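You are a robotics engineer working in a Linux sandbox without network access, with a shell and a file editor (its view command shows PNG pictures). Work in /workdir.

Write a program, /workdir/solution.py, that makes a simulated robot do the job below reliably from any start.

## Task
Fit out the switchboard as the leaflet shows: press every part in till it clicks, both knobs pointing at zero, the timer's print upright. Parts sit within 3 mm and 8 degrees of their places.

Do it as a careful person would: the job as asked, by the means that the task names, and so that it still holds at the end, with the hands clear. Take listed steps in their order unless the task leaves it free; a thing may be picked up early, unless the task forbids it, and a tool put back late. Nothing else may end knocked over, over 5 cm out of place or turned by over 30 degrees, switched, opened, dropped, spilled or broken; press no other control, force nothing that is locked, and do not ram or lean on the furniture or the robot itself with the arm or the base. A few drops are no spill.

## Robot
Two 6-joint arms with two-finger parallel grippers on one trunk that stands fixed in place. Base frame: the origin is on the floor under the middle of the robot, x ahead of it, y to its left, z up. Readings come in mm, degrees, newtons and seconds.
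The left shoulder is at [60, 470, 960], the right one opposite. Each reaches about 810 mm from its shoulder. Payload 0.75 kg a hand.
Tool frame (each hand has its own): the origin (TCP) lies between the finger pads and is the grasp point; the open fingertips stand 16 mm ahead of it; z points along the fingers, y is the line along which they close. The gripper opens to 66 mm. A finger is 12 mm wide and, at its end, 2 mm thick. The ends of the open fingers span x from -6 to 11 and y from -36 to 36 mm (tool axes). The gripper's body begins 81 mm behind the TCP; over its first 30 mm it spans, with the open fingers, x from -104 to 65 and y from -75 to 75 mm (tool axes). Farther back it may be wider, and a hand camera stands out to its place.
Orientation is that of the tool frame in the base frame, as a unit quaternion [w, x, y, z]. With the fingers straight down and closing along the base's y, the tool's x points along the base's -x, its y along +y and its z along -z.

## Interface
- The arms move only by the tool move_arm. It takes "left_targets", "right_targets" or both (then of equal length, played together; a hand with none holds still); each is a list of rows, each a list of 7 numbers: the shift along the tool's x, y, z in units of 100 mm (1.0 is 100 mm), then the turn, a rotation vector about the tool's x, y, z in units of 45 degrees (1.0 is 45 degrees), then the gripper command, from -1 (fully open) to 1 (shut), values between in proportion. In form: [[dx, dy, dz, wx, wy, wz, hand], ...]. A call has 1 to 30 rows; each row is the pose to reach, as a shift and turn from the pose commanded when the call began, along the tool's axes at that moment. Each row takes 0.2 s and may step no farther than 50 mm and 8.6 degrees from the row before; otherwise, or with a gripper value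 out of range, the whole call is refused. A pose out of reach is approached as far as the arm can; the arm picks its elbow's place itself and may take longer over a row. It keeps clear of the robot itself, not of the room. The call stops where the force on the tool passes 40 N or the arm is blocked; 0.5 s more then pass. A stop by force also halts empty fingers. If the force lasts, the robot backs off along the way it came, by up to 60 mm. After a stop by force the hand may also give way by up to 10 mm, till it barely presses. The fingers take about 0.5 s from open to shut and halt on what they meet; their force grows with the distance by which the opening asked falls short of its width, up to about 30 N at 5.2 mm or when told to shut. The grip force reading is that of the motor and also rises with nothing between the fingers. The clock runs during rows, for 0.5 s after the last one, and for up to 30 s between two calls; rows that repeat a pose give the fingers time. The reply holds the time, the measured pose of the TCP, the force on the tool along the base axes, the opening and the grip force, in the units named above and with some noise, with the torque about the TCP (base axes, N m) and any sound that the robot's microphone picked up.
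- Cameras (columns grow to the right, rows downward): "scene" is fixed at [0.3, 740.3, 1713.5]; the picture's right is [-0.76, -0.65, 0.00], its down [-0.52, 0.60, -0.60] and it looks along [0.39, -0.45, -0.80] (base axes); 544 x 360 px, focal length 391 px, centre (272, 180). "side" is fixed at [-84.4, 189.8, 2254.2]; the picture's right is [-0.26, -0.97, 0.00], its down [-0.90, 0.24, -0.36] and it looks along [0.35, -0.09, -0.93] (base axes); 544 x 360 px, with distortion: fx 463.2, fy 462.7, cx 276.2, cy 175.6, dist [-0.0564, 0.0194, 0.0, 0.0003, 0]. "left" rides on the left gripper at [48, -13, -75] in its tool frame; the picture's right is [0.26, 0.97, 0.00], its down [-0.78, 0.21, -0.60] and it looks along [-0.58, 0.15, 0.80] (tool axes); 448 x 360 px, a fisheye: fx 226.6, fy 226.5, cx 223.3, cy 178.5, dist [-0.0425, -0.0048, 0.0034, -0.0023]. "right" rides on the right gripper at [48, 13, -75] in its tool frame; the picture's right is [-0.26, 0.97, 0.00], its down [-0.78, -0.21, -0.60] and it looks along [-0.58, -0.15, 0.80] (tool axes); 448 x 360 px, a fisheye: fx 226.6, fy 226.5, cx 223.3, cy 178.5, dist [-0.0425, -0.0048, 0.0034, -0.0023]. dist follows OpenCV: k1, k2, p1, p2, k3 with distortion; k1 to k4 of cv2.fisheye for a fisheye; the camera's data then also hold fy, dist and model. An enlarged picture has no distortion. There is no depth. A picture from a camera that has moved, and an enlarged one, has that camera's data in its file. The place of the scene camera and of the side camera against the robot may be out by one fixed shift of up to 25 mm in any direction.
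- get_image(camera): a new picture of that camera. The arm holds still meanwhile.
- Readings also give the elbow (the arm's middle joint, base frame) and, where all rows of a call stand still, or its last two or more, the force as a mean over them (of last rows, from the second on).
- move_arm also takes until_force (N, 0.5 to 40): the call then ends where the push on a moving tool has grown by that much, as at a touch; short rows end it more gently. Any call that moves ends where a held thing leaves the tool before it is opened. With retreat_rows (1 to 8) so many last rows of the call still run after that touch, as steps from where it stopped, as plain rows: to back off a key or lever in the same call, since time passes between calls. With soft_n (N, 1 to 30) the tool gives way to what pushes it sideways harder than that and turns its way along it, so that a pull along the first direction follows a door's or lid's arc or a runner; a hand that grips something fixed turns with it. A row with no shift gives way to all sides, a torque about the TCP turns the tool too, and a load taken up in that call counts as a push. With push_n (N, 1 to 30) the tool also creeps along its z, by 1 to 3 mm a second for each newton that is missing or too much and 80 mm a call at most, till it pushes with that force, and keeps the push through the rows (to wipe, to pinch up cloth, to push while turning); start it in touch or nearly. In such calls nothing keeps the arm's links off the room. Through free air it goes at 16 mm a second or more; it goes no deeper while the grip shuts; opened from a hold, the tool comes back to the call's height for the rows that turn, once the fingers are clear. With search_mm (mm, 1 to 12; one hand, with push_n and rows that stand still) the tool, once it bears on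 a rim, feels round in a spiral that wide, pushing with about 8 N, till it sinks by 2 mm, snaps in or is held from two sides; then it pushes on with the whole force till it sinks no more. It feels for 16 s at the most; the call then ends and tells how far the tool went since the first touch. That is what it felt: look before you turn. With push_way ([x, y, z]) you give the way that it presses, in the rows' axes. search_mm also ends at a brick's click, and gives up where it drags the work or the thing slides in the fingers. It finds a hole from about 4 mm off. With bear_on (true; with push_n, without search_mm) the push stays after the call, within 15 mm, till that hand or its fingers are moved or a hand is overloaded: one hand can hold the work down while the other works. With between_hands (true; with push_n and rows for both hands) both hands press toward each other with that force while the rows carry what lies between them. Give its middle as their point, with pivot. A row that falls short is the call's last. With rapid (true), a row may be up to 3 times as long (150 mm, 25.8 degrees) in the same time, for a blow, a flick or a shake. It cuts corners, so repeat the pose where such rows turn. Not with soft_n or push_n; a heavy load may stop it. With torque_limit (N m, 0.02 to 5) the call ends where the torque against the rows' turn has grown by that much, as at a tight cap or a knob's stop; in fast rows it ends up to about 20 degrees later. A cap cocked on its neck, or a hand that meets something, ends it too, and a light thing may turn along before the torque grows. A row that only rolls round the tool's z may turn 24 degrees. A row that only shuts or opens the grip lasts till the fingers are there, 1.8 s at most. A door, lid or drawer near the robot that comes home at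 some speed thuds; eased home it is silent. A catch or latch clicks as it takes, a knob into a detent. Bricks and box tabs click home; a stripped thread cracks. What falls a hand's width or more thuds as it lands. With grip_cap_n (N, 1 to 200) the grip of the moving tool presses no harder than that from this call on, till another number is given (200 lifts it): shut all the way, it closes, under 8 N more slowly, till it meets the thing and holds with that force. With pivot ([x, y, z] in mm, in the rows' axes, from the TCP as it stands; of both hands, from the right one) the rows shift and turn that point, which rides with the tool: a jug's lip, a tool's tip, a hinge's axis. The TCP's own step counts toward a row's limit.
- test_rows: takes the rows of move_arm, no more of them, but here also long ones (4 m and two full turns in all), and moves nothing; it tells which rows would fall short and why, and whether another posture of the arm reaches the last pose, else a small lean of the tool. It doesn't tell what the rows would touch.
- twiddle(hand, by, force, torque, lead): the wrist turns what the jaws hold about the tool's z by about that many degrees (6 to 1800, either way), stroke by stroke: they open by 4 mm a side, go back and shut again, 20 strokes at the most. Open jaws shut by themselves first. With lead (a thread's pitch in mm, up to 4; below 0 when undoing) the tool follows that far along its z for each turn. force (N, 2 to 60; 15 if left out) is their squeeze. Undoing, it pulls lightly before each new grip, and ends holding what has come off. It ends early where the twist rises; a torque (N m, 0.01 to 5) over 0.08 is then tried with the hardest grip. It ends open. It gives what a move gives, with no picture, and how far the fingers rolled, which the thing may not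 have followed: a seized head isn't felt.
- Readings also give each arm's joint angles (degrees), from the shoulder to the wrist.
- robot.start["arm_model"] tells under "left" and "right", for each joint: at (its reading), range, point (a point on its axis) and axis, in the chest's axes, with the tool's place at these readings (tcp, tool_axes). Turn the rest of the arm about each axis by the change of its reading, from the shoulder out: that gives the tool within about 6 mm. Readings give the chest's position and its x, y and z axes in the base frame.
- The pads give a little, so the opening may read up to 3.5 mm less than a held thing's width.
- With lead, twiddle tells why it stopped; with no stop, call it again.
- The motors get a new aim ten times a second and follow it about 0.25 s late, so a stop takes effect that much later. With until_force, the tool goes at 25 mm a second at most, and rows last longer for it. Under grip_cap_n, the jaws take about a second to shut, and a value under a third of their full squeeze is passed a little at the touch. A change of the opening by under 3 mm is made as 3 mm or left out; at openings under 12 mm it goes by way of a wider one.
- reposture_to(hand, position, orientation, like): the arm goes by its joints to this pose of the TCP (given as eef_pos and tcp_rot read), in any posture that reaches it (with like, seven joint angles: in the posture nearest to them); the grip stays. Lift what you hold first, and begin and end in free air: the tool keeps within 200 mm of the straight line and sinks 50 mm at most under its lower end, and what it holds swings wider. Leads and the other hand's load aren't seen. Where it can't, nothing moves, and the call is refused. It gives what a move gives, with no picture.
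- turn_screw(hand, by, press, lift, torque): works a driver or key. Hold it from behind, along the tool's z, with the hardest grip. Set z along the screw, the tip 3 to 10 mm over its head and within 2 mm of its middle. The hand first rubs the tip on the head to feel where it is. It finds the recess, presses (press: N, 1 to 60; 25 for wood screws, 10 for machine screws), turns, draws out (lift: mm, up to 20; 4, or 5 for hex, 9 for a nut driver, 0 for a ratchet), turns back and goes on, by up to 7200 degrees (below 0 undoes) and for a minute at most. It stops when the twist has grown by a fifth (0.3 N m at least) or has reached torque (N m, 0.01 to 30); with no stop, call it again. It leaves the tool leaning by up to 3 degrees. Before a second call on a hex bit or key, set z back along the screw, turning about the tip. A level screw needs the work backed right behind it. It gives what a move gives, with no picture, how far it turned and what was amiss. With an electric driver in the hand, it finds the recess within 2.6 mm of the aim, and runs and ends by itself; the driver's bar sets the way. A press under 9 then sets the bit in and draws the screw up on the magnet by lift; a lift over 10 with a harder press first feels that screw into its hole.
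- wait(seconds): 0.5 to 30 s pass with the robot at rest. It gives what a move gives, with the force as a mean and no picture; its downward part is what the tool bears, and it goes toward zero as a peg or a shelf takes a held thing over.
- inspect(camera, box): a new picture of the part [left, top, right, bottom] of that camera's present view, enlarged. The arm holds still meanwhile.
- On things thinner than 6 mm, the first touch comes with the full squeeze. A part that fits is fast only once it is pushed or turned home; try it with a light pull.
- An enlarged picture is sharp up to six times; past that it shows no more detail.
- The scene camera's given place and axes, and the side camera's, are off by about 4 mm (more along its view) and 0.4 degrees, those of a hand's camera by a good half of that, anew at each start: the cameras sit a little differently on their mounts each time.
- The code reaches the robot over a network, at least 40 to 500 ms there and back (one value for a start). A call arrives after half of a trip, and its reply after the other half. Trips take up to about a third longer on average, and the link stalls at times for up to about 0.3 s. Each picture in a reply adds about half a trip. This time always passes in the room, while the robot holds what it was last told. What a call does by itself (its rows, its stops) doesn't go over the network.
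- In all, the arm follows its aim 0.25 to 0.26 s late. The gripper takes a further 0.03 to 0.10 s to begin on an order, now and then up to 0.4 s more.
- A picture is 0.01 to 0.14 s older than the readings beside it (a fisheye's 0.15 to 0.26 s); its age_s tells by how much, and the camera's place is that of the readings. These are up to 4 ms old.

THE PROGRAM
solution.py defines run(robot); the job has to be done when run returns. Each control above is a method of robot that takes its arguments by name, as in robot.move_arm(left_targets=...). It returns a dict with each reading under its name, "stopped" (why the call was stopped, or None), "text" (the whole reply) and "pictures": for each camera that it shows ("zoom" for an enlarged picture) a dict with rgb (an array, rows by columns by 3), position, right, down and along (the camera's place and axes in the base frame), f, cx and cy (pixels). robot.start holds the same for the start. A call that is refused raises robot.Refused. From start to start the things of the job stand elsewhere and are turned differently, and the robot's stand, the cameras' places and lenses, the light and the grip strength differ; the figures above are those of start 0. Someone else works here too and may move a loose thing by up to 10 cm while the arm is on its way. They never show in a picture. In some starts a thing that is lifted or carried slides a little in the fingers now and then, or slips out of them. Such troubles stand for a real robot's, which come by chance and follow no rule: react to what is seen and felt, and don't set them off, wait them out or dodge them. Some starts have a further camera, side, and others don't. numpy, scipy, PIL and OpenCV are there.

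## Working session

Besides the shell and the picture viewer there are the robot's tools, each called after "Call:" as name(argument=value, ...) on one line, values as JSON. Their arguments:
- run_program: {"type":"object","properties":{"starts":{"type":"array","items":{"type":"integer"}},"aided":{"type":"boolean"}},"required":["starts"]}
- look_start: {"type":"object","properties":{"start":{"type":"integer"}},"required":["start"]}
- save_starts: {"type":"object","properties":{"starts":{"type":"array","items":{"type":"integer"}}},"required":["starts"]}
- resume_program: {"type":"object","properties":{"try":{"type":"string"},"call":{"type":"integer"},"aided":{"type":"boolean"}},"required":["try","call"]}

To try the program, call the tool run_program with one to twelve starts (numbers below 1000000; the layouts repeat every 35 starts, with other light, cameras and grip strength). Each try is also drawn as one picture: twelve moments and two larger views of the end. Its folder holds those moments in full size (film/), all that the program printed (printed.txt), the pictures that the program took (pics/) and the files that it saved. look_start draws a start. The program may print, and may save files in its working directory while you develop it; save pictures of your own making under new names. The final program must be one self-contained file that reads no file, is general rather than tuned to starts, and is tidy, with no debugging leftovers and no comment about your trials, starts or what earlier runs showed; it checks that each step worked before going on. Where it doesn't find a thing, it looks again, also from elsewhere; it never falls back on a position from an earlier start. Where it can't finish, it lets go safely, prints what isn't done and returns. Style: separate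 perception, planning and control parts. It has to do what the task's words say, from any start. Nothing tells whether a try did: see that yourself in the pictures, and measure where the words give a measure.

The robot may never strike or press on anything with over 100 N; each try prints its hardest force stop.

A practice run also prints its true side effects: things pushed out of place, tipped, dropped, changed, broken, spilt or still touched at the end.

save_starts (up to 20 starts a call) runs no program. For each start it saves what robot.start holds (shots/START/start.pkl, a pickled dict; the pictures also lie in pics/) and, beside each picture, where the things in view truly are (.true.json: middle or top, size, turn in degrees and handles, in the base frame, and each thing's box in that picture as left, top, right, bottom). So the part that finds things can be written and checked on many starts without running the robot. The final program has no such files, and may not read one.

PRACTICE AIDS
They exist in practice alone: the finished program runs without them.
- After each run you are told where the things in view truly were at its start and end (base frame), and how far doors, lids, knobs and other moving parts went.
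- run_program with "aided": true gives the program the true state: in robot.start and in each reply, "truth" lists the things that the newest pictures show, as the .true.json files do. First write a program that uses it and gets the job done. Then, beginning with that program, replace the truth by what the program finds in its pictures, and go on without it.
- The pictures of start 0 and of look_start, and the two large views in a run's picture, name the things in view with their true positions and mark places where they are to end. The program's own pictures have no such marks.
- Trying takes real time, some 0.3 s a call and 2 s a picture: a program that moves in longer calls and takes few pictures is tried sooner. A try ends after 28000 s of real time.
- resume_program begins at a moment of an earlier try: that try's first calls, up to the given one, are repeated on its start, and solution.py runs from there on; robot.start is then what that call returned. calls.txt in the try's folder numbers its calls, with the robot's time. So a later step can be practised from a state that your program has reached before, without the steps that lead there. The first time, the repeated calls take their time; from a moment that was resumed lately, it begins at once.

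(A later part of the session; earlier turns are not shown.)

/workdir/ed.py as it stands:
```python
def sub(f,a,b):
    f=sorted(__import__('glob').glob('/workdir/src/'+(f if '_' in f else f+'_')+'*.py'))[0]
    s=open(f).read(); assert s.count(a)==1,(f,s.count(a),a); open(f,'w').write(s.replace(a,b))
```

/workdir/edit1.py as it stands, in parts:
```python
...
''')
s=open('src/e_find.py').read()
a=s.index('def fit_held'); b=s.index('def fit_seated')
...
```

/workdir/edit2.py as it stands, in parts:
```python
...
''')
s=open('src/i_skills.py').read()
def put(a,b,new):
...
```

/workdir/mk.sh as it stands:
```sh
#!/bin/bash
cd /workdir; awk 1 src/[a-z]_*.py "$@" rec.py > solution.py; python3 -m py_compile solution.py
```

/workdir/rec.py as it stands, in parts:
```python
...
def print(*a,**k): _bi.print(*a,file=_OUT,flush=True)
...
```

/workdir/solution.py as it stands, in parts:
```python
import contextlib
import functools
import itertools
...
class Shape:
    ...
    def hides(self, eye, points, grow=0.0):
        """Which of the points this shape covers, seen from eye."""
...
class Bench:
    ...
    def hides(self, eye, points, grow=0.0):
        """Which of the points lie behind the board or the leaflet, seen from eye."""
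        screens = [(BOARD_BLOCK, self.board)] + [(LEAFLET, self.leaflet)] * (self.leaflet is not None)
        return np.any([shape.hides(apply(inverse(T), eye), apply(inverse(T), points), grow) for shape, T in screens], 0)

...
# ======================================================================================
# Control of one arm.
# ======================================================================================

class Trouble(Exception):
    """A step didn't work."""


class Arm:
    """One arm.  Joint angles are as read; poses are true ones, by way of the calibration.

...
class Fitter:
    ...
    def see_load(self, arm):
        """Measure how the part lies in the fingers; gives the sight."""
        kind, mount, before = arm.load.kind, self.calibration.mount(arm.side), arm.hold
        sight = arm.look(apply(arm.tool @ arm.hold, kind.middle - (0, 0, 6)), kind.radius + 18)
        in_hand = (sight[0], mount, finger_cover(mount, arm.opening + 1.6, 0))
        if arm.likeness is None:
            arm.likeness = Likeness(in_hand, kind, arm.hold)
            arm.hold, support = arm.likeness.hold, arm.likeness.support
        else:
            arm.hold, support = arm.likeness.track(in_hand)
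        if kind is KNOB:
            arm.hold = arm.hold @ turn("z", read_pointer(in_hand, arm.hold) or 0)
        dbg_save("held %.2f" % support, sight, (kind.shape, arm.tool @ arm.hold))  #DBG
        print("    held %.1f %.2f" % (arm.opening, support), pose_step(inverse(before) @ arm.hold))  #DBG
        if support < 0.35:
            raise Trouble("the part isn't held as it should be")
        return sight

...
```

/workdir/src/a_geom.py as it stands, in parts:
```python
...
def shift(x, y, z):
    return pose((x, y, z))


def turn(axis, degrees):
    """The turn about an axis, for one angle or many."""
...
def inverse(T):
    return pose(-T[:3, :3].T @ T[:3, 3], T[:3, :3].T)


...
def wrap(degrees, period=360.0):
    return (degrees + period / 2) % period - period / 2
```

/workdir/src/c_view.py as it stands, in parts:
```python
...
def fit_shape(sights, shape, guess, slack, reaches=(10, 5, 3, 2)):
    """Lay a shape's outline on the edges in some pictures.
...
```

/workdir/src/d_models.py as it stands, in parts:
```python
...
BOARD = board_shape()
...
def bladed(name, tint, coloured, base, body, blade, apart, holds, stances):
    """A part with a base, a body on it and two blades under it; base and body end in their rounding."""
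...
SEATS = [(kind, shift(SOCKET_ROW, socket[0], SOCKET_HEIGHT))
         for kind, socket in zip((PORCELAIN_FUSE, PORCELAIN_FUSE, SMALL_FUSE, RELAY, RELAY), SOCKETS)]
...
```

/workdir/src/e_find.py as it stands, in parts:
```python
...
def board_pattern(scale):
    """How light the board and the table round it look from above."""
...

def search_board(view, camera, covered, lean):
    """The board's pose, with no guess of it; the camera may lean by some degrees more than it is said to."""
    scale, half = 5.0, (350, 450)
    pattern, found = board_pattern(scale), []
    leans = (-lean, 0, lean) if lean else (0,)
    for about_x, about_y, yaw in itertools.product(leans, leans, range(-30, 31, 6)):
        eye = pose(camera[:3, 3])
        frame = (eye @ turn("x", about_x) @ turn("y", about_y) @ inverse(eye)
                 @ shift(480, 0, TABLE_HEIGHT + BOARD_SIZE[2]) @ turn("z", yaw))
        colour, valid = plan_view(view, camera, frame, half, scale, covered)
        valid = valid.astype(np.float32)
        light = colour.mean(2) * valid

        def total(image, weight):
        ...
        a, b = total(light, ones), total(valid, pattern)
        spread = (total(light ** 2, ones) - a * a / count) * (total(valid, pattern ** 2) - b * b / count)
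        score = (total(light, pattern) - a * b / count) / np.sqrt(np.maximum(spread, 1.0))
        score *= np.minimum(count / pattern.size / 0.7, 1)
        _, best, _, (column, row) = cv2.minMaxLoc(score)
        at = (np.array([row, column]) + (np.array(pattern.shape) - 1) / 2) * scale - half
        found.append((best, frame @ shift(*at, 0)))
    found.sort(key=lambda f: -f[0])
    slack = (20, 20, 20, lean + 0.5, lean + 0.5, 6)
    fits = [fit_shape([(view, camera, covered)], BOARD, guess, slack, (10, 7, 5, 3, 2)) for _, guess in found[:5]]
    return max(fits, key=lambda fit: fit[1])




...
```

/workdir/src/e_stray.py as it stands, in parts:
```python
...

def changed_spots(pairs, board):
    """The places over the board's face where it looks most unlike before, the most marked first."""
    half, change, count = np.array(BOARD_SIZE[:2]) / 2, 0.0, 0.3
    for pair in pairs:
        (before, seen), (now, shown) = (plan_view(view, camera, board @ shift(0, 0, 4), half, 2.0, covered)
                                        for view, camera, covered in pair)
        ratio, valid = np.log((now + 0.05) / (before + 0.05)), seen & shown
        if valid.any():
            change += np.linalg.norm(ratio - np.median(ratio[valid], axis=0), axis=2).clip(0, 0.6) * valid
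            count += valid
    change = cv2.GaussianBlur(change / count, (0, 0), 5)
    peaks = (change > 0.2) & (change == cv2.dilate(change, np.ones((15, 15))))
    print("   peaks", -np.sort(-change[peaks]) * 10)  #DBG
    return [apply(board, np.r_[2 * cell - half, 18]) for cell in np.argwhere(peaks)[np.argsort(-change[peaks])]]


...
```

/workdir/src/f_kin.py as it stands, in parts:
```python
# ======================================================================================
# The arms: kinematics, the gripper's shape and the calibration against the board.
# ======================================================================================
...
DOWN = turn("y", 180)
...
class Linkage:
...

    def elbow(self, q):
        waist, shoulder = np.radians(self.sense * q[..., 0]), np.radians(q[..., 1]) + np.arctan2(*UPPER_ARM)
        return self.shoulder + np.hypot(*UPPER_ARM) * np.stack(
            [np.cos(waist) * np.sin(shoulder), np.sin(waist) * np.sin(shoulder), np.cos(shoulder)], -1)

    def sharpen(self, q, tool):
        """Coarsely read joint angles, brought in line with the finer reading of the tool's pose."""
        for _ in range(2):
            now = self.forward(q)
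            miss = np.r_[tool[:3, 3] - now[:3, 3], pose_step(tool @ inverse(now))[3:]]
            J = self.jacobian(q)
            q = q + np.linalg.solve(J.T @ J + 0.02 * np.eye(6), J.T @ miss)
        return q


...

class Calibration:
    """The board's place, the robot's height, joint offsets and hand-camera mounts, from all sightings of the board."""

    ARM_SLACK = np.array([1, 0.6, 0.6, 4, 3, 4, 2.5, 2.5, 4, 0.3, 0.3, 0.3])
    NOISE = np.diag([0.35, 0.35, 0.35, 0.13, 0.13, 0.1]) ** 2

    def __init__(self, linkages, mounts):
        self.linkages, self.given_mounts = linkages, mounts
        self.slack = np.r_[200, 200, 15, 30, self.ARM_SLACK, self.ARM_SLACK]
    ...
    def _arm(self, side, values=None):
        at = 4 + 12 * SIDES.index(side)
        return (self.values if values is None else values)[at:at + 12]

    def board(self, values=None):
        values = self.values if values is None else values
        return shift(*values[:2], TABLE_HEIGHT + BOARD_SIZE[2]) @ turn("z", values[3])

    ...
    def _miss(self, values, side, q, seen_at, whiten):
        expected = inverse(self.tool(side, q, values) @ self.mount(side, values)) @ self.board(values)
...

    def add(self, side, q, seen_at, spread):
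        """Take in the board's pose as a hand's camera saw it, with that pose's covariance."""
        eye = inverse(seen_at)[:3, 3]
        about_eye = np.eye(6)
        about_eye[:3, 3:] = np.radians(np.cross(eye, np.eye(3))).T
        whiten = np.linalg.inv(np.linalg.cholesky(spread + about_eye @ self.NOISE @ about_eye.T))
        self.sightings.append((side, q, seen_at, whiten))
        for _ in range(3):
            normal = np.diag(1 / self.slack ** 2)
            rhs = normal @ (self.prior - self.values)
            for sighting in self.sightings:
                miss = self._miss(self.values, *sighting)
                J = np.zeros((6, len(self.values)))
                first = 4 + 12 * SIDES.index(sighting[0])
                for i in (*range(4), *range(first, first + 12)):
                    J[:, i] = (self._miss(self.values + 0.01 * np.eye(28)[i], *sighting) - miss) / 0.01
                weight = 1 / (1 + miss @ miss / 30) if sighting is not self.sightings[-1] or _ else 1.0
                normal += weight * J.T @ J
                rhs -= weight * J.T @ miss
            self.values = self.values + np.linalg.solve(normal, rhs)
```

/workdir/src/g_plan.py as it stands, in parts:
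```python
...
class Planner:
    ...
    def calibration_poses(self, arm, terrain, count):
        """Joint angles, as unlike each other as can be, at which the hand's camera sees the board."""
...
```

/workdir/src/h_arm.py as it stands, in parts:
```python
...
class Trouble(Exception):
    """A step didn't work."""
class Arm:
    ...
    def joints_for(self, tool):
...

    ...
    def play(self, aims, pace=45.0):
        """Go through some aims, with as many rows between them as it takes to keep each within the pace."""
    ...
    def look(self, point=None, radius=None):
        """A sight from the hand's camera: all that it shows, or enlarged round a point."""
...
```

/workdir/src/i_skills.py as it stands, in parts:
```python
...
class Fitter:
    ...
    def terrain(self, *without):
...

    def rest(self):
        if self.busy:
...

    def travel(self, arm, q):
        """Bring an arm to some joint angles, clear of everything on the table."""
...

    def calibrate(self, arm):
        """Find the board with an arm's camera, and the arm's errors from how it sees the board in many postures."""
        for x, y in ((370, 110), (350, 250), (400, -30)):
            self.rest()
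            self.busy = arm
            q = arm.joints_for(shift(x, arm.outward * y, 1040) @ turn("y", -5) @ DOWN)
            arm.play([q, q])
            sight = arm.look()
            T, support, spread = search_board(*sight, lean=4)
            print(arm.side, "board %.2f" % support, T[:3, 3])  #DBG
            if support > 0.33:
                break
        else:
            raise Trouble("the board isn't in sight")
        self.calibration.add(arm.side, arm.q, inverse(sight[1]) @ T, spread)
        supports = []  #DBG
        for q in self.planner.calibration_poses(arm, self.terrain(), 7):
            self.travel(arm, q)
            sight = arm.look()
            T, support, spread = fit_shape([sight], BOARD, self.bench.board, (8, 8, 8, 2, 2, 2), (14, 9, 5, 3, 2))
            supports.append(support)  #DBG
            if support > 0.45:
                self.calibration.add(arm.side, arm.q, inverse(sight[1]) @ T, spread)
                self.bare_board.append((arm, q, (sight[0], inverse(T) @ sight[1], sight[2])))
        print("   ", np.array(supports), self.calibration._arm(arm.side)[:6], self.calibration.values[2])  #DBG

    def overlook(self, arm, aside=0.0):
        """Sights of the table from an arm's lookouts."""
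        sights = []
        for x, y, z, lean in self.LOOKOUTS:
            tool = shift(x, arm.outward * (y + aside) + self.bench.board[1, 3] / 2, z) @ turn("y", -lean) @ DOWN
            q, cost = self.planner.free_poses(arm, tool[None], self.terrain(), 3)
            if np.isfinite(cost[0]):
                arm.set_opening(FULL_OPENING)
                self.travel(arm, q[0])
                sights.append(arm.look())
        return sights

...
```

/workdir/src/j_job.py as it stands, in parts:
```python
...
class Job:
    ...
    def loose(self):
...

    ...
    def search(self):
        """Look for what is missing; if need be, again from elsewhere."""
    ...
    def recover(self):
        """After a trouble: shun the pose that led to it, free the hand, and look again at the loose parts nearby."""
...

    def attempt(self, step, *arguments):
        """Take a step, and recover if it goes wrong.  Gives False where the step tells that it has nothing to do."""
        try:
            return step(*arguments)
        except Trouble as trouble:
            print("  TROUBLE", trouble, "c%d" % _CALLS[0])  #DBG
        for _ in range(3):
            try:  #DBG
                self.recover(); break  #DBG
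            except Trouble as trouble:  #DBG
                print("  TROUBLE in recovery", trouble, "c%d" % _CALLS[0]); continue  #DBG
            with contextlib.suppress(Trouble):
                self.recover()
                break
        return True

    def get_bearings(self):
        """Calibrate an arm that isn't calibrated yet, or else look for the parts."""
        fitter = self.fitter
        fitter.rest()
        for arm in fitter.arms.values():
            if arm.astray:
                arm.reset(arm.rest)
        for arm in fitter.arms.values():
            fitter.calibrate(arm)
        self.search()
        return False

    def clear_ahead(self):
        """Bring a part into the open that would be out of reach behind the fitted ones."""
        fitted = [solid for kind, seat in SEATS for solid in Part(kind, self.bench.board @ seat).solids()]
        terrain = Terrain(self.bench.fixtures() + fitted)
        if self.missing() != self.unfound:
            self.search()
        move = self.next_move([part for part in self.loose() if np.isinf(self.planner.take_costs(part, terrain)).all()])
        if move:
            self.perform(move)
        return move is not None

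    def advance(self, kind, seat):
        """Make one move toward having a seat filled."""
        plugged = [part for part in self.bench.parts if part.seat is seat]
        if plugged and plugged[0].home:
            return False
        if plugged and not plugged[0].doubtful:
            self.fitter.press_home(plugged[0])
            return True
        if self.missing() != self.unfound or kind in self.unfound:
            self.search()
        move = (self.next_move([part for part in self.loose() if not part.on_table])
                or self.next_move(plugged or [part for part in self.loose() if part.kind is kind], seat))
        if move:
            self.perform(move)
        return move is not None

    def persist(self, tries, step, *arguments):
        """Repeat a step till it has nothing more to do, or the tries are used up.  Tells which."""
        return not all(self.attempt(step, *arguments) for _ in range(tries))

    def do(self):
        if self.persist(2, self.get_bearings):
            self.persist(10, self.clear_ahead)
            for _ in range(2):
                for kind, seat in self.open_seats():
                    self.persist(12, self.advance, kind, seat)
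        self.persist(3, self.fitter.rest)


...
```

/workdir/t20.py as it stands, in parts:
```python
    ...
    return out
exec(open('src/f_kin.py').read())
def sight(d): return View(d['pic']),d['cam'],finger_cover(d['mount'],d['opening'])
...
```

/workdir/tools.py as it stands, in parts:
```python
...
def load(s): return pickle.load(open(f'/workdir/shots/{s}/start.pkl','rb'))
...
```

```bash
cd /workdir && python3 - <<'E'
from ed import sub
s=open('src/i_skills.py').read()
a=s.index('    def calibrate(self, arm):'); b=s.index('    def overlook(')
s=s[:a]+'''    def find_board(self):
        """Find the board roughly, from high over the table."""
        for (x, y), arm in itertools.product(((370, 110), (400, -30), (350, 250)), self.arms.values()):
            self.rest()
            self.busy = arm
            q = arm.joints_for(shift(x, arm.outward * y, 1040) @ turn("y", -5) @ DOWN)
            arm.play([q, q])
            sight = arm.look()
            T, support, _ = search_board(sight)
            print(arm.side, "board %.2f" % support, T[:3, 3])  #DBG
            if support > 0.45:
                self.calibration.add(arm.side, arm.q, inverse(sight[1]) @ T, np.diag(np.repeat([10, 3], 3)) ** 2)
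                return
        raise Trouble("the board isn't in sight")

    def calibrate(self, arm):
        """Measure an arm's errors from how its camera sees the board in many postures."""
        supports = []  #DBG
        for q in self.planner.calibration_poses(arm, self.terrain(), 7):
            self.travel(arm, q)
            sight = arm.look()
            T, support, spread = fit_shape([sight], BOARD, self.bench.board, (8, 8, 8, 2, 2, 2), (14, 9, 5, 3, 2))
            if support < 0.5:
                T, support, spread = search_board(sight)
            supports.append(support)  #DBG
            if support > 0.45:
                self.calibration.add(arm.side, arm.q, inverse(sight[1]) @ T, spread)
                self.bare_board.append((arm, q, (sight[0], inverse(T) @ sight[1], sight[2])))
        print("   ", np.array(supports), self.calibration._arm(arm.side)[:6], self.calibration.values[2])  #DBG
        if self.calibration.agreeing(arm.side) < 4:
            raise Trouble("the sightings of the board don't agree")

'''+s[b:]
open('src/i_skills.py','w').write(s)
sub('e_find','''def search_board(view, camera, covered, lean):
    """The board's pose, with no guess of it; the camera may lean by some degrees more than it is said to."""
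    scale, half = 5.0, (350, 450)
    pattern, found = board_pattern(scale), []
    leans = (-lean, 0, lean) if lean else (0,)
''','''def search_board(sight):
    """The board's fit, with no guess of its pose; the camera may lean by some degrees more than it is said to."""
    view, camera, covered = sight
    scale, half, leans = 5.0, (350, 450), (-4, 0, 4)
    pattern, found = board_pattern(scale), []
''')
sub('e_find','''    slack = (20, 20, 20, lean + 0.5, lean + 0.5, 6)
    fits = [fit_shape([(view, camera, covered)], BOARD, guess, slack, (10, 7, 5, 3, 2)) for _, guess in found[:5]]
''','''    fits = [fit_shape([sight], BOARD, guess, (20, 20, 20, 4.5, 4.5, 6), (10, 7, 5, 3, 2)) for _, guess in found[:5]]
''')
sub('f','''    def add(self, side, q, seen_at, spread):''','''    def agreeing(self, side):
        """How many of an arm's sightings are well explained."""
        return sum(np.linalg.norm(self._miss(self.values, *seen)) < 8 for seen in self.sightings if seen[0] == side)

    def add(self, side, q, seen_at, spread):''')
s=open('src/f_kin.py').read()
a=s.index('    def elbow(self'); b=s.index('    def sharpen(')
open('src/f_kin.py','w').write(s[:a]+s[b:])
sub('j','''        """Calibrate an arm that isn't calibrated yet, or else look for the parts."""
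''','''        """Find the board, calibrate both arms on it, and look for the parts."""
''')
sub('j','''        for arm in fitter.arms.values():
            fitter.calibrate(arm)
''','''        fitter.find_board()
        for arm in sorted(fitter.arms.values(), key=lambda arm: arm is not fitter.busy):
            fitter.calibrate(arm)
''')
E
grep -n "elbow" src/*.py; ./mk.sh; grep -B12 -A2 "hand doesn't get" runs/033_start68/out.txt | cut -c1-150
```

```text
src/f_kin.py:46:        """The joint angles for one pose or many, elbow up and wrist bent forward; NaN where it is too far."""
[32 c205]  study porcelain fuse left [379.8 131.  752.2] 0.69 err [ 3.4 -0.3 -3.1] tilt 100/101 True
== porcelain fuse right stops 1    cost 9.4 width 58 z [-0.   0.9 -0.5] t=474
[33 c208]    see 0.91 [ 1.9  0.1 -1.5] 1.3 err [ 5.2 -0.1 -1.2] tilt 100/101
    at pick [0.3 0.6 0.8] [ -5.  -11.9   3.7]
    width 57.1 58
[34 c216]    held 57.1 0.80 [ 0.5 -0.9 -1.1 -0.   0.2  0. ]
[35 c218]    held 57.1 0.79 [0. 0. 0. 0. 0. 0.]
[36 c221]    held 57.1 0.77 [0. 0. 0. 0. 0. 0.]
    put [-0.  -0.3  1.2] [ 1.1  1.7 12.9]
== porcelain fuse right stops 0    cost 2.7 width 58 z [-0.   0.7 -0.8] t=527
[37 c231]    see 0.66 [ 0.7  1.5 -0.1] 0.4 err [ 8.7  2.9 -0.1] tilt 90/90
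    at pick [ 1.9  0.  17.6] [-12.4  -0.7  17. ]
  TROUBLE the hand doesn't get to the part c236
[38 c239]  study porcelain fuse right [ 399.7 -568.1  752.2] 0.74 err [ 7.9  2.4 -0.3] tilt 90/90 True
== porcelain fuse right stops 0    cost 6.8 width 58 z [-0.   0.7 -0.8] t=543
[39 c241]    see 0.66 [ 0.6  0.3 -0.3] 0.5 err [ 8.5  2.7 -0.2] tilt 90/90
    at pick [ 2.5 -0.9 17.3] [-11.2  -0.7  17.1]
  TROUBLE the hand doesn't get to the part c246
[40 c249]  study porcelain fuse right [ 399.5 -568.3  752.2] 0.76 err [ 8.   2.2 -0.2] tilt 90/90 True
== porcelain fuse right stops 1    cost 7.9 width 58 z [-0.  1. -0.] t=564
```

```bash
cd /workdir && python3 - <<'E'
from ed import sub
import re
BAR='# '+'='*86+'\n'
def head(*lines): return BAR+''.join('# '+l+'\n' for l in lines)+BAR+'\n'
sub('a','import contextlib\n','''"""Fits out the switchboard: two porcelain fuses, a small fuse, two relays, the timer, three lenses, two knobs.

The hand cameras find the board, and both arms are calibrated on it.  The parts are found by their
colours and located by their outlines.  Each is taken, put down and taken anew where it has to be
turned over, felt into its seat and pushed till it clicks.
"""
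import contextlib
''')
def pre(f,t):
    s=open(f).read().lstrip('\n'); open(f,'w').write(t+s)
pre('src/c_view.py',head("Perception: pictures, and shapes laid on their edges.  A sight is a view, its camera's",
  "pose, and a test for the points (camera's axes) that something hides."))
pre('src/e_find.py',head("Perception: the board, the leaflet and the parts."))
s=open('src/e_stray.py').read()
a=s.index('def changed_spots')
open('src/e_stray.py','w').write(head("Perception: a part that has fallen on the board, told by what has changed there.  A pair",
   "holds two sights from one place: of the bare board, and of the board as it is now.")+s[a:])
s=open('src/f_kin.py').read(); a=s.index('class Calibration:')
open('src/f_kin.py','w').write(s[:a].replace("The arms: kinematics, the gripper's shape and the calibration against the board.","The robot: the arms' kinematics and the gripper's shape."))
open('src/f_sight.py','w').write(head("Perception: the robot's own errors, from how it sees the board.")+s[a:])
sub('h','# Control of one arm.','# Control: one arm.')
sub('h','''class Trouble(Exception):
    """A step didn't work."""
''','''class Trouble(Exception):
    """A step didn't work."""


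SETBACKS = (Trouble, ValueError, cv2.error)     # the last two: a fit or a plan had nothing to work on
''')
s=open('src/j_job.py').read(); a=s.index('    def attempt('); b=s.index('    def get_bearings(')
s=s[:a]+'''    def attempt(self, step, *arguments):
        """Take a step, and recover if it goes wrong.  Tells whether there may be more for that step to do."""
        try:
            return bool(step(*arguments))
        except SETBACKS as setback:
            print("  TROUBLE", "c%d" % _CALLS[0], "" if isinstance(setback, Trouble) else _tb.format_exc(), end=" ")  #DBG
            print(f"Recovering from: {setback}")
        for _ in range(3):
            try:  #DBG
                self.recover(); break  #DBG
            except SETBACKS as trouble:  #DBG
                print("  TROUBLE in recovery", repr(trouble), "c%d" % _CALLS[0]); continue  #DBG
            with contextlib.suppress(*SETBACKS):
                self.recover()
                break
        return True

    def persist(self, tries, step, *arguments):
        """Repeat a step till it has nothing more to do (True), or the tries are used up (False)."""
        return not all(self.attempt(step, *arguments) for _ in range(tries))

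    # ---- The steps

'''+s[b:]
a=s.index('    def persist(',s.index('def advance')); b=s.index('    def do(self)')
s=s[:a]+s[b:]
open('src/j_job.py','w').write(s)
sub('j','''        self.search()
        return False
''','''        self.search()
''')
sub('j','''would be out of reach behind the fitted ones."""''','''would be out of reach behind the fitted ones.  Tells whether it did."""''')
sub('j','''"""Make one move toward having a seat filled."""''','''"""Make one move toward having a seat filled.  Tells whether there was one to make."""''')
sub('i','''        kind, mount, before = arm.load.kind, self.calibration.mount(arm.side), arm.hold
''','''        before = arm.hold  #DBG
        kind, mount = arm.load.kind, self.calibration.mount(arm.side)
''')
E
cat > build.py <<'E'
import re,sys
ORDER='a_geom b_shape d_models f_kin c_view f_sight e_find e_stray g_plan h_arm i_skills j_job'.split()
text='\n\n\n'.join(open('/workdir/src/%s.py'%n).read().strip('\n') for n in ORDER)+'\n'
text=re.sub(r'\n{4,}','\n\n\n',text)
if sys.argv[1:]==['final']: text=''.join(l for l in text.splitlines(True) if not l.rstrip().endswith('#DBG'))
else: text+=''.join('\n'+open(f).read() for f in sys.argv[1:]+['rec.py'])
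open('/workdir/solution.py','w').write(text); compile(text,'solution.py','exec')
E
printf '#!/bin/bash\ncd /workdir; python3 build.py "$@"\n' > mk.sh
./mk.sh final; wc solution.py; awk 'length>120{print FILENAME": "FNR": "length}' solution.py; python3 -m pyflakes solution.py 2>&1 | head; python3 - <<'E'
import ast,re,collections
s=open('/workdir/solution.py').read(); t=ast.parse(s)
names=collections.Counter(re.findall(r'[A-Za-z_]\w*',s))
defs=[n.name for n in ast.walk(t) if isinstance(n,(ast.FunctionDef,ast.ClassDef))]+[n.id for n in ast.walk(t) if isinstance(n,ast.Name) and isinstance(n.ctx,ast.Store)]+[n.attr for n in ast.walk(t) if isinstance(n,ast.Attribute) and isinstance(n.ctx,ast.Store)]
print('once only:',sorted({d for d in defs if names[d]<2}))
for f in ast.walk(t):
    if isinstance(f,ast.FunctionDef):
        st={n.id for n in ast.walk(f) if isinstance(n,ast.Name) and isinstance(n.ctx,ast.Store)}|{a.arg for a in f.args.args}; ld={n.id for n in ast.walk(f) if isinstance(n,ast.Name) and isinstance(n.ctx,ast.Load)}
        if st-ld-{'_','self'}: print(f.name,st-ld-{'_','self'})
ns={}; exec(s,ns)
import builtins
print('undefined:',{n.id for n in ast.walk(t) if isinstance(n,ast.Name) and isinstance(n.ctx,ast.Load)}-set(ns)-set(dir(builtins))-set(defs)-{a.arg for a in ast.walk(t) if isinstance(a,ast.arg)})
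E
./mk.sh
```

```text
  2442  15729 126190 solution.py
solution.py: 307: 121
solution.py: 1250: 122
solution.py: 1445: 122
solution.py: 2249: 126
solution.py: 2313: 122
python3.13: No module named pyflakes
once only: []
undefined: {'setback', 'refusal'}
```

```bash
cd /workdir && python3 - <<'E'
from ed import sub
sub('j','''        """Bring a part into the open that would be out of reach behind the fitted ones.  Tells whether it did."""''','''        """Bring a part into the open that the fitted ones would put out of reach.  Tells whether it did."""''')
E
awk 'length>120 && !/#DBG/{print FILENAME": "FNR": "$0}' src/*.py
```

```text
src/d_models.py: 109: PORCELAIN_FUSE = bladed("porcelain fuse", (0.21, 0.1, 0.72), (0, 1), (58, 24, 12, 3), (46, 18, 16, 3), (2.5, 16, 12), 18,
src/g_plan.py: 99:     for (hold, width, cost), tilt, (depth, extra), flip in itertools.product(kind.holds, sorted(tilts), depths, (0, 180)):
src/g_plan.py: 294:         """For each direction in which a part can slide: the shifts along its way, and how much handier each leaves it."""
src/j_job.py: 16:         return [(kind, seat) for kind, seat in SEATS if not any(part.home and part.seat is seat for part in self.bench.parts)]
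src/j_job.py: 83:         near = [other for other in self.loose() if other is not part and np.linalg.norm(other.middle - part.middle) < 120]
```

```bash
cd /workdir && python3 - <<'E'
from ed import sub
sub('d','''PORCELAIN_FUSE = bladed("porcelain fuse", (0.21, 0.1, 0.72), (0, 1), (58, 24, 12, 3), (46, 18, 16, 3), (2.5, 16, 12), 18,
''','''PORCELAIN_FUSE = bladed("porcelain fuse", (0.21, 0.1, 0.72), (0, 1),
                        (58, 24, 12, 3), (46, 18, 16, 3), (2.5, 16, 12), 18,
''')
sub('g','''    tilts = {wrap(way * tilt) for tilt in tilts for way in (1, -1)}
''','''    tilts = sorted({wrap(way * tilt) for tilt in tilts for way in (1, -1)})
''')
sub('g','itertools.product(kind.holds, sorted(tilts), depths','itertools.product(kind.holds, tilts, depths')
sub('g','"""For each direction in which a part can slide: the shifts along its way, and how much handier each leaves it."""','"""For each direction in which a part can slide: the shifts along it, and how much handier each leaves it."""')
sub('j','''        return [(kind, seat) for kind, seat in SEATS if not any(part.home and part.seat is seat for part in self.bench.parts)]
''','''        return [(kind, seat) for kind, seat in SEATS
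                if not any(part.home and part.seat is seat for part in self.bench.parts)]
''')
sub('j','''        near = [other for other in self.loose() if other is not part and np.linalg.norm(other.middle - part.middle) < 120]
''','''        near = [other for other in self.loose() if 0 < np.linalg.norm(other.middle - part.middle) < 120]
''')
E
./mk.sh && echo ok
cat > chk.py <<'E'
import glob,sys,re
for d in sorted(glob.glob('/workdir/runs/%s_*'%sys.argv[1]),key=lambda d:int(d.split('start')[1])):
    t=open(d+'/out.txt').read().split('\n')
    sup=[l.split(']')[0].strip(' [') for l in t if l.startswith('    [0.')][:2]
    print(d.split('/')[-1],t[-2][:40],'minsup',min(' '.join(sup).split() or ['?']))
    for l in t:
        if re.search('TROUBLE|stray|Not done|Error|drag|pop',l): print('    ',l.replace('Recovering from: ','').replace('; the commanded pose is now the measured one','').strip()[:110])
E
```

```text
ok
```

Call:
run_program(starts=[63,98,106,108,110,111,112,113,115,118,119,120], aided=true)

```text
start 63: the program ran to its end; ended at 1178 s after 720 calls; force stops 0; side effects: none; picture: runs/034_start63/film.png
truly, at the start (base frame, mm): porcelain fuse middle [377.0, 416.0, 752.0], turned -136.0 degrees; porcelain fuse middle [559.0, 490.0, 752.0], turned -93.0 degrees; small fuse middle [468.0, 365.0, 750.0], turned 4.0 degrees; relay middle [448.0, -133.0, 751.0], turned -74.0 degrees; relay middle [585.0, -165.0, 751.0], turned 96.0 degrees; timer middle [326.0, -123.0, 762.0], turned -151.0 degrees; red lamp lens middle [601.0, 218.0, 750.0], turned 128.0 degrees; yellow lamp lens middle [534.0, 410.0, 750.0], turned -150.0 degrees; green lamp lens middle [593.0, 340.0, 750.0], turned 2.0 degrees; heat knob middle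 [518.0, -101.0, 750.0], turned 122.0 degrees; heat knob middle [499.0, -232.0, 750.0], turned 10.0 degrees
truly, at the end (base frame, mm): porcelain fuse middle [510.0, 280.0, 802.0], turned 90.0 degrees; porcelain fuse middle [510.0, 220.0, 802.0], turned 91.0 degrees; small fuse middle [510.0, 161.0, 802.0], turned 90.0 degrees; relay middle [510.0, 105.0, 808.0], turned -90.0 degrees; relay middle [510.0, 56.0, 808.0], turned -89.0 degrees; timer middle [410.0, 20.0, 811.0], turned -90.0 degrees; red lamp lens middle [405.0, 280.0, 795.0], turned -157.0 degrees; yellow lamp lens middle [405.0, 232.0, 795.0], turned 150.0 degrees; green lamp lens middle [405.0, 184.0, 795.0], turned 0.0 degrees; heat knob middle [405.0, 77.0, 793.0], turned -89.0 degrees; heat knob middle [405.0, 133.0, 793.0], turned -89.0 degrees

start 98: the program ran to its end; ended at 1041 s after 647 calls; force stops 0; side effects: none; picture: runs/034_start98/film.png
truly, at the start (base frame, mm): porcelain fuse middle [377.0, 416.0, 752.0], turned -136.0 degrees; porcelain fuse middle [559.0, 490.0, 752.0], turned -93.0 degrees; small fuse middle [468.0, 365.0, 750.0], turned 4.0 degrees; relay middle [448.0, -133.0, 751.0], turned -74.0 degrees; relay middle [585.0, -165.0, 751.0], turned 96.0 degrees; timer middle [326.0, -123.0, 762.0], turned -151.0 degrees; red lamp lens middle [601.0, 218.0, 750.0], turned 128.0 degrees; yellow lamp lens middle [534.0, 410.0, 750.0], turned -150.0 degrees; green lamp lens middle [593.0, 340.0, 750.0], turned 2.0 degrees; heat knob middle [518.0, -101.0, 750.0], turned 122.0 degrees; heat knob middle [499.0, -232.0, 750.0], turned 10.0 degrees
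truly, at the end (base frame, mm): porcelain fuse middle [510.0, 280.0, 802.0], turned 90.0 degrees; porcelain fuse middle [510.0, 221.0, 802.0], turned 90.0 degrees; small fuse middle [510.0, 160.0, 802.0], turned 91.0 degrees; relay middle [510.0, 105.0, 808.0], turned -91.0 degrees; relay middle [510.0, 56.0, 809.0], turned -89.0 degrees; timer middle [410.0, 20.0, 811.0], turned -90.0 degrees; red lamp lens middle [405.0, 280.0, 795.0], turned -142.0 degrees; yellow lamp lens middle [405.0, 232.0, 795.0], turned 149.0 degrees; green lamp lens middle [405.0, 184.0, 795.0], turned 1.0 degrees; heat knob middle [405.0, 133.0, 793.0], turned -90.0 degrees; heat knob middle [405.0, 77.0, 793.0], turned -90.0 degrees

start 106: the program ran to its end; ended at 1015 s after 645 calls; force stops 0; side effects: none; picture: runs/034_start106/film.png
truly, at the start (base frame, mm): porcelain fuse middle [316.0, -2.0, 752.0], turned 71.0 degrees; porcelain fuse middle [284.0, 175.0, 752.0], turned -19.0 degrees; small fuse middle [342.0, 374.0, 750.0], turned -162.0 degrees; relay middle [381.0, -220.0, 751.0], turned 66.0 degrees; relay middle [302.0, -125.0, 751.0], turned 42.0 degrees; timer middle [423.0, -309.0, 762.0], turned -132.0 degrees; red lamp lens middle [386.0, 256.0, 750.0], turned 33.0 degrees; yellow lamp lens middle [461.0, 460.0, 750.0], turned -179.0 degrees; green lamp lens middle [633.0, 160.0, 750.0], turned 70.0 degrees; heat knob middle [640.0, -113.0, 750.0], turned -35.0 degrees; heat knob middle [665.0, -214.0, 750.0], turned 169.0 degrees
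truly, at the end (base frame, mm): porcelain fuse middle [510.0, 120.0, 802.0], turned 90.0 degrees; porcelain fuse middle [510.0, 180.0, 802.0], turned 90.0 degrees; small fuse middle [510.0, 60.0, 802.0], turned 90.0 degrees; relay middle [510.0, 5.0, 808.0], turned -90.0 degrees; relay middle [510.0, -45.0, 808.0], turned -90.0 degrees; timer middle [410.0, -80.0, 811.0], turned -90.0 degrees; red lamp lens middle [405.0, 180.0, 795.0], turned -28.0 degrees; yellow lamp lens middle [405.0, 132.0, 795.0], turned 31.0 degrees; green lamp lens middle [405.0, 84.0, 795.0], turned 129.0 degrees; heat knob middle [405.0, 33.0, 793.0], turned -91.0 degrees; heat knob middle [405.0, -23.0, 793.0], turned -90.0 degrees

start 108: the program ran to its end; ended at 957 s after 636 calls; force stops 0; side effects: none; picture: runs/034_start108/film.png
truly, at the start (base frame, mm): porcelain fuse middle [657.0, 327.0, 752.0], turned -161.0 degrees; porcelain fuse middle [382.0, 146.0, 752.0], turned -157.0 degrees; small fuse middle [498.0, 258.0, 750.0], turned 144.0 degrees; relay middle [304.0, -151.0, 751.0], turned 161.0 degrees; relay middle [327.0, -316.0, 751.0], turned -138.0 degrees; timer middle [388.0, -402.0, 762.0], turned -140.0 degrees; red lamp lens middle [558.0, 224.0, 750.0], turned 97.0 degrees; yellow lamp lens middle [369.0, 318.0, 750.0], turned 30.0 degrees; green lamp lens middle [539.0, 175.0, 750.0], turned -61.0 degrees; heat knob middle [400.0, -328.0, 750.0], turned -140.0 degrees; heat knob middle [543.0, -302.0, 750.0], turned -142.0 degrees
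truly, at the end (base frame, mm): porcelain fuse middle [510.0, 20.0, 802.0], turned 90.0 degrees; porcelain fuse middle [510.0, 80.0, 802.0], turned 90.0 degrees; small fuse middle [510.0, -40.0, 802.0], turned 90.0 degrees; relay middle [510.0, -95.0, 808.0], turned -90.0 degrees; relay middle [510.0, -144.0, 808.0], turned -90.0 degrees; timer middle [410.0, -180.0, 811.0], turned -90.0 degrees; red lamp lens middle [405.0, 80.0, 795.0], turned -51.0 degrees; yellow lamp lens middle [405.0, 32.0, 795.0], turned 134.0 degrees; green lamp lens middle [405.0, -16.0, 795.0], turned -91.0 degrees; heat knob middle [405.0, -67.0, 793.0], turned -89.0 degrees; heat knob middle [405.0, -123.0, 793.0], turned -89.0 degrees

start 110: the program ran to its end; ended at 1056 s after 605 calls; force stops 0; side effects: none; picture: runs/034_start110/film.png
truly, at the start (base frame, mm): porcelain fuse middle [348.0, 29.0, 752.0], turned -87.0 degrees; porcelain fuse middle [391.0, 221.0, 752.0], turned -52.0 degrees; small fuse middle [538.0, 253.0, 750.0], turned 120.0 degrees; relay middle [670.0, -318.0, 751.0], turned 50.0 degrees; relay middle [479.0, -352.0, 751.0], turned 170.0 degrees; timer middle [367.0, -369.0, 762.0], turned -63.0 degrees; red lamp lens middle [658.0, 353.0, 750.0], turned 46.0 degrees; yellow lamp lens middle [714.0, 368.0, 750.0], turned 75.0 degrees; green lamp lens middle [594.0, 336.0, 750.0], turned -62.0 degrees; heat knob middle [536.0, -264.0, 750.0], turned 57.0 degrees; heat knob middle [643.0, -413.0, 750.0], turned -20.0 degrees; switchboard leaflet middle [742.0, -37.0, 873.0], turned -93.0 degrees
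truly, at the end (base frame, mm): porcelain fuse middle [560.0, 70.0, 802.0], turned 90.0 degrees; porcelain fuse middle [560.0, 131.0, 802.0], turned 90.0 degrees; small fuse middle [560.0, 11.0, 802.0], turned 90.0 degrees; relay middle [560.0, -94.0, 808.0], turned -90.0 degrees; relay middle [560.0, -45.0, 808.0], turned -90.0 degrees; timer middle [460.0, -130.0, 811.0], turned -90.0 degrees; red lamp lens middle [455.0, 130.0, 795.0], turned -30.0 degrees; yellow lamp lens middle [455.0, 82.0, 795.0], turned 119.0 degrees; green lamp lens middle [455.0, 34.0, 795.0], turned -116.0 degrees; heat knob middle [455.0, -17.0, 793.0], turned -90.0 degrees; heat knob middle [455.0, -73.0, 793.0], turned -90.0 degrees

start 111: the program ran to its end; ended at 877 s after 556 calls; force stops 0; side effects: none; picture: runs/034_start111/film.png
truly, at the start (base frame, mm): porcelain fuse middle [486.0, 209.0, 752.0], turned 49.0 degrees; porcelain fuse middle [446.0, 309.0, 752.0], turned -119.0 degrees; small fuse middle [322.0, 283.0, 750.0], turned 58.0 degrees; relay middle [609.0, -455.0, 751.0], turned 0.0 degrees; relay middle [454.0, -319.0, 751.0], turned 87.0 degrees; timer middle [324.0, -313.0, 762.0], turned 53.0 degrees; red lamp lens middle [417.0, 233.0, 750.0], turned -155.0 degrees; yellow lamp lens middle [703.0, 133.0, 750.0], turned 166.0 degrees; green lamp lens middle [585.0, 356.0, 750.0], turned 52.0 degrees; heat knob middle [547.0, -285.0, 750.0], turned 179.0 degrees; heat knob middle [436.0, -404.0, 750.0], turned -107.0 degrees
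truly, at the end (base frame, mm): porcelain fuse middle [510.0, 21.0, 802.0], turned 90.0 degrees; porcelain fuse middle [510.0, 81.0, 803.0], turned 91.0 degrees; small fuse middle [510.0, -39.0, 802.0], turned 90.0 degrees; relay middle [510.0, -144.0, 808.0], turned -89.0 degrees; relay middle [510.0, -94.0, 808.0], turned -90.0 degrees; timer middle [410.0, -180.0, 811.0], turned -89.0 degrees; red lamp lens middle [405.0, 80.0, 795.0], turned 70.0 degrees; yellow lamp lens middle [405.0, 32.0, 795.0], turned -148.0 degrees; green lamp lens middle [405.0, -16.0, 795.0], turned 6.0 degrees; heat knob middle [405.0, -123.0, 793.0], turned -90.0 degrees; heat knob middle [405.0, -67.0, 793.0], turned -89.0 degrees
truly, parts that move: light switch rocker turns from -7 (shut) to 7 (open) degrees: 7 at the start, 7 to 7 on the way, 7 at the end

start 112: the program ran to its end; ended at 1172 s after 740 calls; force stops 0; side effects: none; picture: runs/034_start112/film.png
truly, at the start (base frame, mm): porcelain fuse middle [292.0, -71.0, 752.0], turned -150.0 degrees; porcelain fuse middle [371.0, 132.0, 752.0], turned -176.0 degrees; small fuse middle [303.0, 67.0, 750.0], turned 155.0 degrees; relay middle [619.0, -494.0, 751.0], turned -4.0 degrees; relay middle [614.0, -270.0, 751.0], turned 168.0 degrees; timer middle [321.0, -469.0, 762.0], turned 70.0 degrees; red lamp lens middle [610.0, 129.0, 750.0], turned 51.0 degrees; yellow lamp lens middle [598.0, 11.0, 750.0], turned -91.0 degrees; green lamp lens middle [448.0, 184.0, 750.0], turned -170.0 degrees; heat knob middle [399.0, -386.0, 750.0], turned 165.0 degrees; heat knob middle [399.0, -515.0, 750.0], turned 63.0 degrees
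truly, at the end (base frame, mm): porcelain fuse middle [510.0, -80.0, 802.0], turned -90.0 degrees; porcelain fuse middle [510.0, -19.0, 802.0], turned 90.0 degrees; small fuse middle [510.0, -140.0, 803.0], turned -90.0 degrees; relay middle [510.0, -194.0, 808.0], turned -90.0 degrees; relay middle [510.0, -244.0, 808.0], turned -90.0 degrees; timer middle [410.0, -280.0, 811.0], turned -90.0 degrees; red lamp lens middle [405.0, -20.0, 795.0], turned 34.0 degrees; yellow lamp lens middle [405.0, -68.0, 795.0], turned -94.0 degrees; green lamp lens middle [405.0, -116.0, 795.0], turned 84.0 degrees; heat knob middle [405.0, -223.0, 793.0], turned -91.0 degrees; heat knob middle [405.0, -167.0, 793.0], turned -90.0 degrees

start 113: the program ran to its end; ended at 1004 s after 632 calls; force stops 0; side effects: none; picture: runs/034_start113/film.png
truly, at the start (base frame, mm): porcelain fuse middle [584.0, 191.0, 752.0], turned 30.0 degrees; porcelain fuse middle [361.0, 265.0, 752.0], turned 116.0 degrees; small fuse middle [445.0, 217.0, 750.0], turned -137.0 degrees; relay middle [300.0, -2.0, 751.0], turned 67.0 degrees; relay middle [584.0, -334.0, 751.0], turned 64.0 degrees; timer middle [367.0, -404.0, 762.0], turned -45.0 degrees; red lamp lens middle [660.0, 262.0, 750.0], turned -117.0 degrees; yellow lamp lens middle [599.0, -80.0, 750.0], turned 22.0 degrees; green lamp lens middle [488.0, 332.0, 750.0], turned -147.0 degrees; heat knob middle [524.0, -321.0, 750.0], turned 179.0 degrees; heat knob middle [443.0, -367.0, 750.0], turned -161.0 degrees; switchboard leaflet middle [740.0, -82.0, 873.0], turned -93.0 degrees
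truly, at the end (base frame, mm): porcelain fuse middle [510.0, 20.0, 802.0], turned 90.0 degrees; porcelain fuse middle [510.0, 80.0, 802.0], turned 90.0 degrees; small fuse middle [510.0, -40.0, 802.0], turned 90.0 degrees; relay middle [510.0, -145.0, 808.0], turned -90.0 degrees; relay middle [510.0, -94.0, 808.0], turned -90.0 degrees; timer middle [410.0, -180.0, 811.0], turned -90.0 degrees; red lamp lens middle [405.0, 80.0, 795.0], turned -89.0 degrees; yellow lamp lens middle [405.0, 32.0, 795.0], turned 68.0 degrees; green lamp lens middle [405.0, -16.0, 795.0], turned -88.0 degrees; heat knob middle [405.0, -67.0, 793.0], turned -90.0 degrees; heat knob middle [405.0, -123.0, 793.0], turned -90.0 degrees
truly, parts that move: light switch rocker turns from -7 (shut) to 7 (open) degrees: 7 at the start, 7 to 7 on the way, 7 at the end

start 115: the program ran to its end; ended at 866 s after 563 calls; force stops 0; side effects: none; picture: runs/034_start115/film.png
truly, at the start (base frame, mm): porcelain fuse middle [397.0, 117.0, 752.0], turned 18.0 degrees; porcelain fuse middle [469.0, 244.0, 752.0], turned -103.0 degrees; small fuse middle [548.0, 88.0, 750.0], turned -5.0 degrees; relay middle [526.0, -354.0, 751.0], turned -5.0 degrees; relay middle [410.0, -490.0, 751.0], turned -12.0 degrees; timer middle [537.0, -440.0, 762.0], turned -119.0 degrees; red lamp lens middle [596.0, 281.0, 750.0], turned -166.0 degrees; yellow lamp lens middle [545.0, 193.0, 750.0], turned 36.0 degrees; green lamp lens middle [350.0, -81.0, 750.0], turned 159.0 degrees; heat knob middle [601.0, -356.0, 750.0], turned 127.0 degrees; heat knob middle [621.0, -478.0, 750.0], turned 86.0 degrees; switchboard leaflet middle [747.0, -12.0, 873.0], turned -95.0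 degrees
truly, at the end (base frame, mm): porcelain fuse middle [560.0, -29.0, 802.0], turned 90.0 degrees; porcelain fuse middle [560.0, 30.0, 802.0], turned 90.0 degrees; small fuse middle [560.0, -90.0, 802.0], turned -90.0 degrees; relay middle [560.0, -194.0, 808.0], turned -90.0 degrees; relay middle [560.0, -144.0, 808.0], turned -89.0 degrees; timer middle [460.0, -230.0, 811.0], turned -90.0 degrees; red lamp lens middle [455.0, 30.0, 795.0], turned 120.0 degrees; yellow lamp lens middle [455.0, -18.0, 795.0], turned 67.0 degrees; green lamp lens middle [455.0, -66.0, 795.0], turned -62.0 degrees; heat knob middle [455.0, -117.0, 793.0], turned -90.0 degrees; heat knob middle [455.0, -173.0, 793.0], turned -89.0 degrees

start 118: the program ran to its end; ended at 1153 s after 776 calls; force stops 1, the hardest at 40 N; side effects: none; picture: runs/034_start118/film.png
truly, at the start (base frame, mm): porcelain fuse middle [560.0, 199.0, 752.0], turned 149.0 degrees; porcelain fuse middle [429.0, 117.0, 752.0], turned -158.0 degrees; small fuse middle [282.0, -108.0, 750.0], turned 180.0 degrees; relay middle [480.0, -491.0, 751.0], turned 149.0 degrees; relay middle [313.0, -426.0, 751.0], turned -7.0 degrees; timer middle [388.0, -393.0, 762.0], turned 23.0 degrees; red lamp lens middle [608.0, -84.0, 750.0], turned 84.0 degrees; yellow lamp lens middle [335.0, 172.0, 750.0], turned 146.0 degrees; green lamp lens middle [522.0, 108.0, 750.0], turned -81.0 degrees; heat knob middle [600.0, -252.0, 750.0], turned 153.0 degrees; heat knob middle [614.0, -352.0, 750.0], turned -46.0 degrees; switchboard leaflet middle [754.0, -194.0, 873.0], turned -90.0 degrees
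truly, at the end (base frame, mm): porcelain fuse middle [510.0, -80.0, 802.0], turned -90.0 degrees; porcelain fuse middle [510.0, -20.0, 802.0], turned 90.0 degrees; small fuse middle [510.0, -140.0, 802.0], turned -90.0 degrees; relay middle [510.0, -194.0, 808.0], turned -90.0 degrees; relay middle [510.0, -245.0, 808.0], turned -90.0 degrees; timer middle [410.0, -280.0, 811.0], turned -90.0 degrees; red lamp lens middle [405.0, -20.0, 795.0], turned -142.0 degrees; yellow lamp lens middle [405.0, -68.0, 795.0], turned -125.0 degrees; green lamp lens middle [405.0, -116.0, 795.0], turned -68.0 degrees; heat knob middle [405.0, -223.0, 793.0], turned -90.0 degrees; heat knob middle [405.0, -167.0, 793.0], turned -90.0 degrees

start 119: the program ran to its end; ended at 1121 s after 671 calls; force stops 0; side effects: none; picture: runs/034_start119/film.png
truly, at the start (base frame, mm): porcelain fuse middle [411.0, -93.0, 752.0], turned 26.0 degrees; porcelain fuse middle [400.0, 97.0, 752.0], turned 169.0 degrees; small fuse middle [655.0, 150.0, 750.0], turned 30.0 degrees; relay middle [438.0, -330.0, 751.0], turned 51.0 degrees; relay middle [530.0, -303.0, 753.0], turned -139.0 degrees; timer middle [492.0, -446.0, 762.0], turned -170.0 degrees; red lamp lens middle [468.0, 164.0, 750.0], turned 48.0 degrees; yellow lamp lens middle [444.0, 247.0, 750.0], turned 161.0 degrees; green lamp lens middle [412.0, 16.0, 750.0], turned 33.0 degrees; heat knob middle [659.0, -424.0, 750.0], turned 91.0 degrees; heat knob middle [632.0, -349.0, 750.0], turned -1.0 degrees
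truly, at the end (base frame, mm): porcelain fuse middle [610.0, -30.0, 802.0], turned 90.0 degrees; porcelain fuse middle [610.0, 30.0, 802.0], turned -89.0 degrees; small fuse middle [610.0, -90.0, 802.0], turned 90.0 degrees; relay middle [610.0, -145.0, 808.0], turned -90.0 degrees; relay middle [610.0, -194.0, 808.0], turned -90.0 degrees; timer middle [510.0, -230.0, 811.0], turned -90.0 degrees; red lamp lens middle [505.0, 30.0, 795.0], turned 108.0 degrees; yellow lamp lens middle [505.0, -18.0, 795.0], turned 56.0 degrees; green lamp lens middle [505.0, -66.0, 795.0], turned 34.0 degrees; heat knob middle [505.0, -173.0, 793.0], turned -91.0 degrees; heat knob middle [505.0, -117.0, 793.0], turned -89.0 degrees

start 120: the program ran to its end; ended at 982 s after 649 calls; force stops 0; side effects: none; picture: runs/034_start120/film.png
truly, at the start (base frame, mm): porcelain fuse middle [553.0, 146.0, 752.0], turned 102.0 degrees; porcelain fuse middle [645.0, 53.0, 752.0], turned -2.0 degrees; small fuse middle [440.0, 77.0, 750.0], turned -177.0 degrees; relay middle [351.0, -241.0, 751.0], turned -84.0 degrees; relay middle [506.0, -435.0, 751.0], turned 63.0 degrees; timer middle [420.0, -541.0, 762.0], turned 18.0 degrees; red lamp lens middle [594.0, 242.0, 750.0], turned -146.0 degrees; yellow lamp lens middle [330.0, -77.0, 750.0], turned -106.0 degrees; green lamp lens middle [343.0, 91.0, 750.0], turned -145.0 degrees; heat knob middle [607.0, -403.0, 750.0], turned -142.0 degrees; heat knob middle [676.0, -403.0, 750.0], turned -60.0 degrees
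truly, at the end (base frame, mm): porcelain fuse middle [560.0, -20.0, 802.0], turned 90.0 degrees; porcelain fuse middle [560.0, -80.0, 802.0], turned -90.0 degrees; small fuse middle [560.0, -140.0, 802.0], turned -90.0 degrees; relay middle [560.0, -245.0, 808.0], turned -90.0 degrees; relay middle [560.0, -195.0, 808.0], turned -89.0 degrees; timer middle [460.0, -280.0, 811.0], turned -90.0 degrees; red lamp lens middle [455.0, -20.0, 795.0], turned 151.0 degrees; yellow lamp lens middle [455.0, -68.0, 795.0], turned -151.0 degrees; green lamp lens middle [455.0, -116.0, 795.0], turned 126.0 degrees; heat knob middle [455.0, -167.0, 793.0], turned -90.0 degrees; heat knob middle [455.0, -223.0, 793.0], turned -90.0 degrees
```

```bash
cd /workdir && cp -r src src_bak7; python3 chk.py 034; grep -B9 -A6 "TROUBLE.*force" runs/034_start118/out.txt | cut -c1-150
```

```text
034_start63 calls 720 robot time 1177.7 real 912 cpu minsup 0.6
     TROUBLE c132
     TROUBLE c163
034_start98 calls 647 robot time 1040.5 real 827 cpu minsup 0.6
034_start106 calls 645 robot time 1014.5 real 825 cpu minsup 0.6
034_start108 calls 636 robot time 956.9 real 827 cpu  minsup 0.6
     heard pop
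034_start110 calls 605 robot time 1055.5 real 833 cpu minsup 0.6
     TROUBLE c398
034_start111 calls 556 robot time 876.8 real 719 cpu  minsup 0.6
034_start112 calls 740 robot time 1172.1 real 945 cpu minsup 0.6
     == yellow lens left stops 1 rough drag  cost -0.8 width 14 z [ 0.2 -0.7 -0.7] t=164
     TROUBLE c106
     TROUBLE c122
     TROUBLE c141
     TROUBLE c158
     TROUBLE c177
     == yellow lens left stops 1 rough drag  cost 5.1 width 14 z [ 0.2 -0.6 -0.7] t=358
034_start113 calls 632 robot time 1004.3 real 833 cpu minsup 0.5
034_start115 calls 563 robot time 866.0 real 736 cpu  minsup 0.5
034_start118 calls 776 robot time 1152.5 real 920 cpu minsup 0.6
     TROUBLE c474
     TROUBLE c506
     TROUBLE c548
034_start119 calls 671 robot time 1121.3 real 932 cpu minsup 0.6
034_start120 calls 649 robot time 982.0 real 793 cpu  minsup 0.6
```

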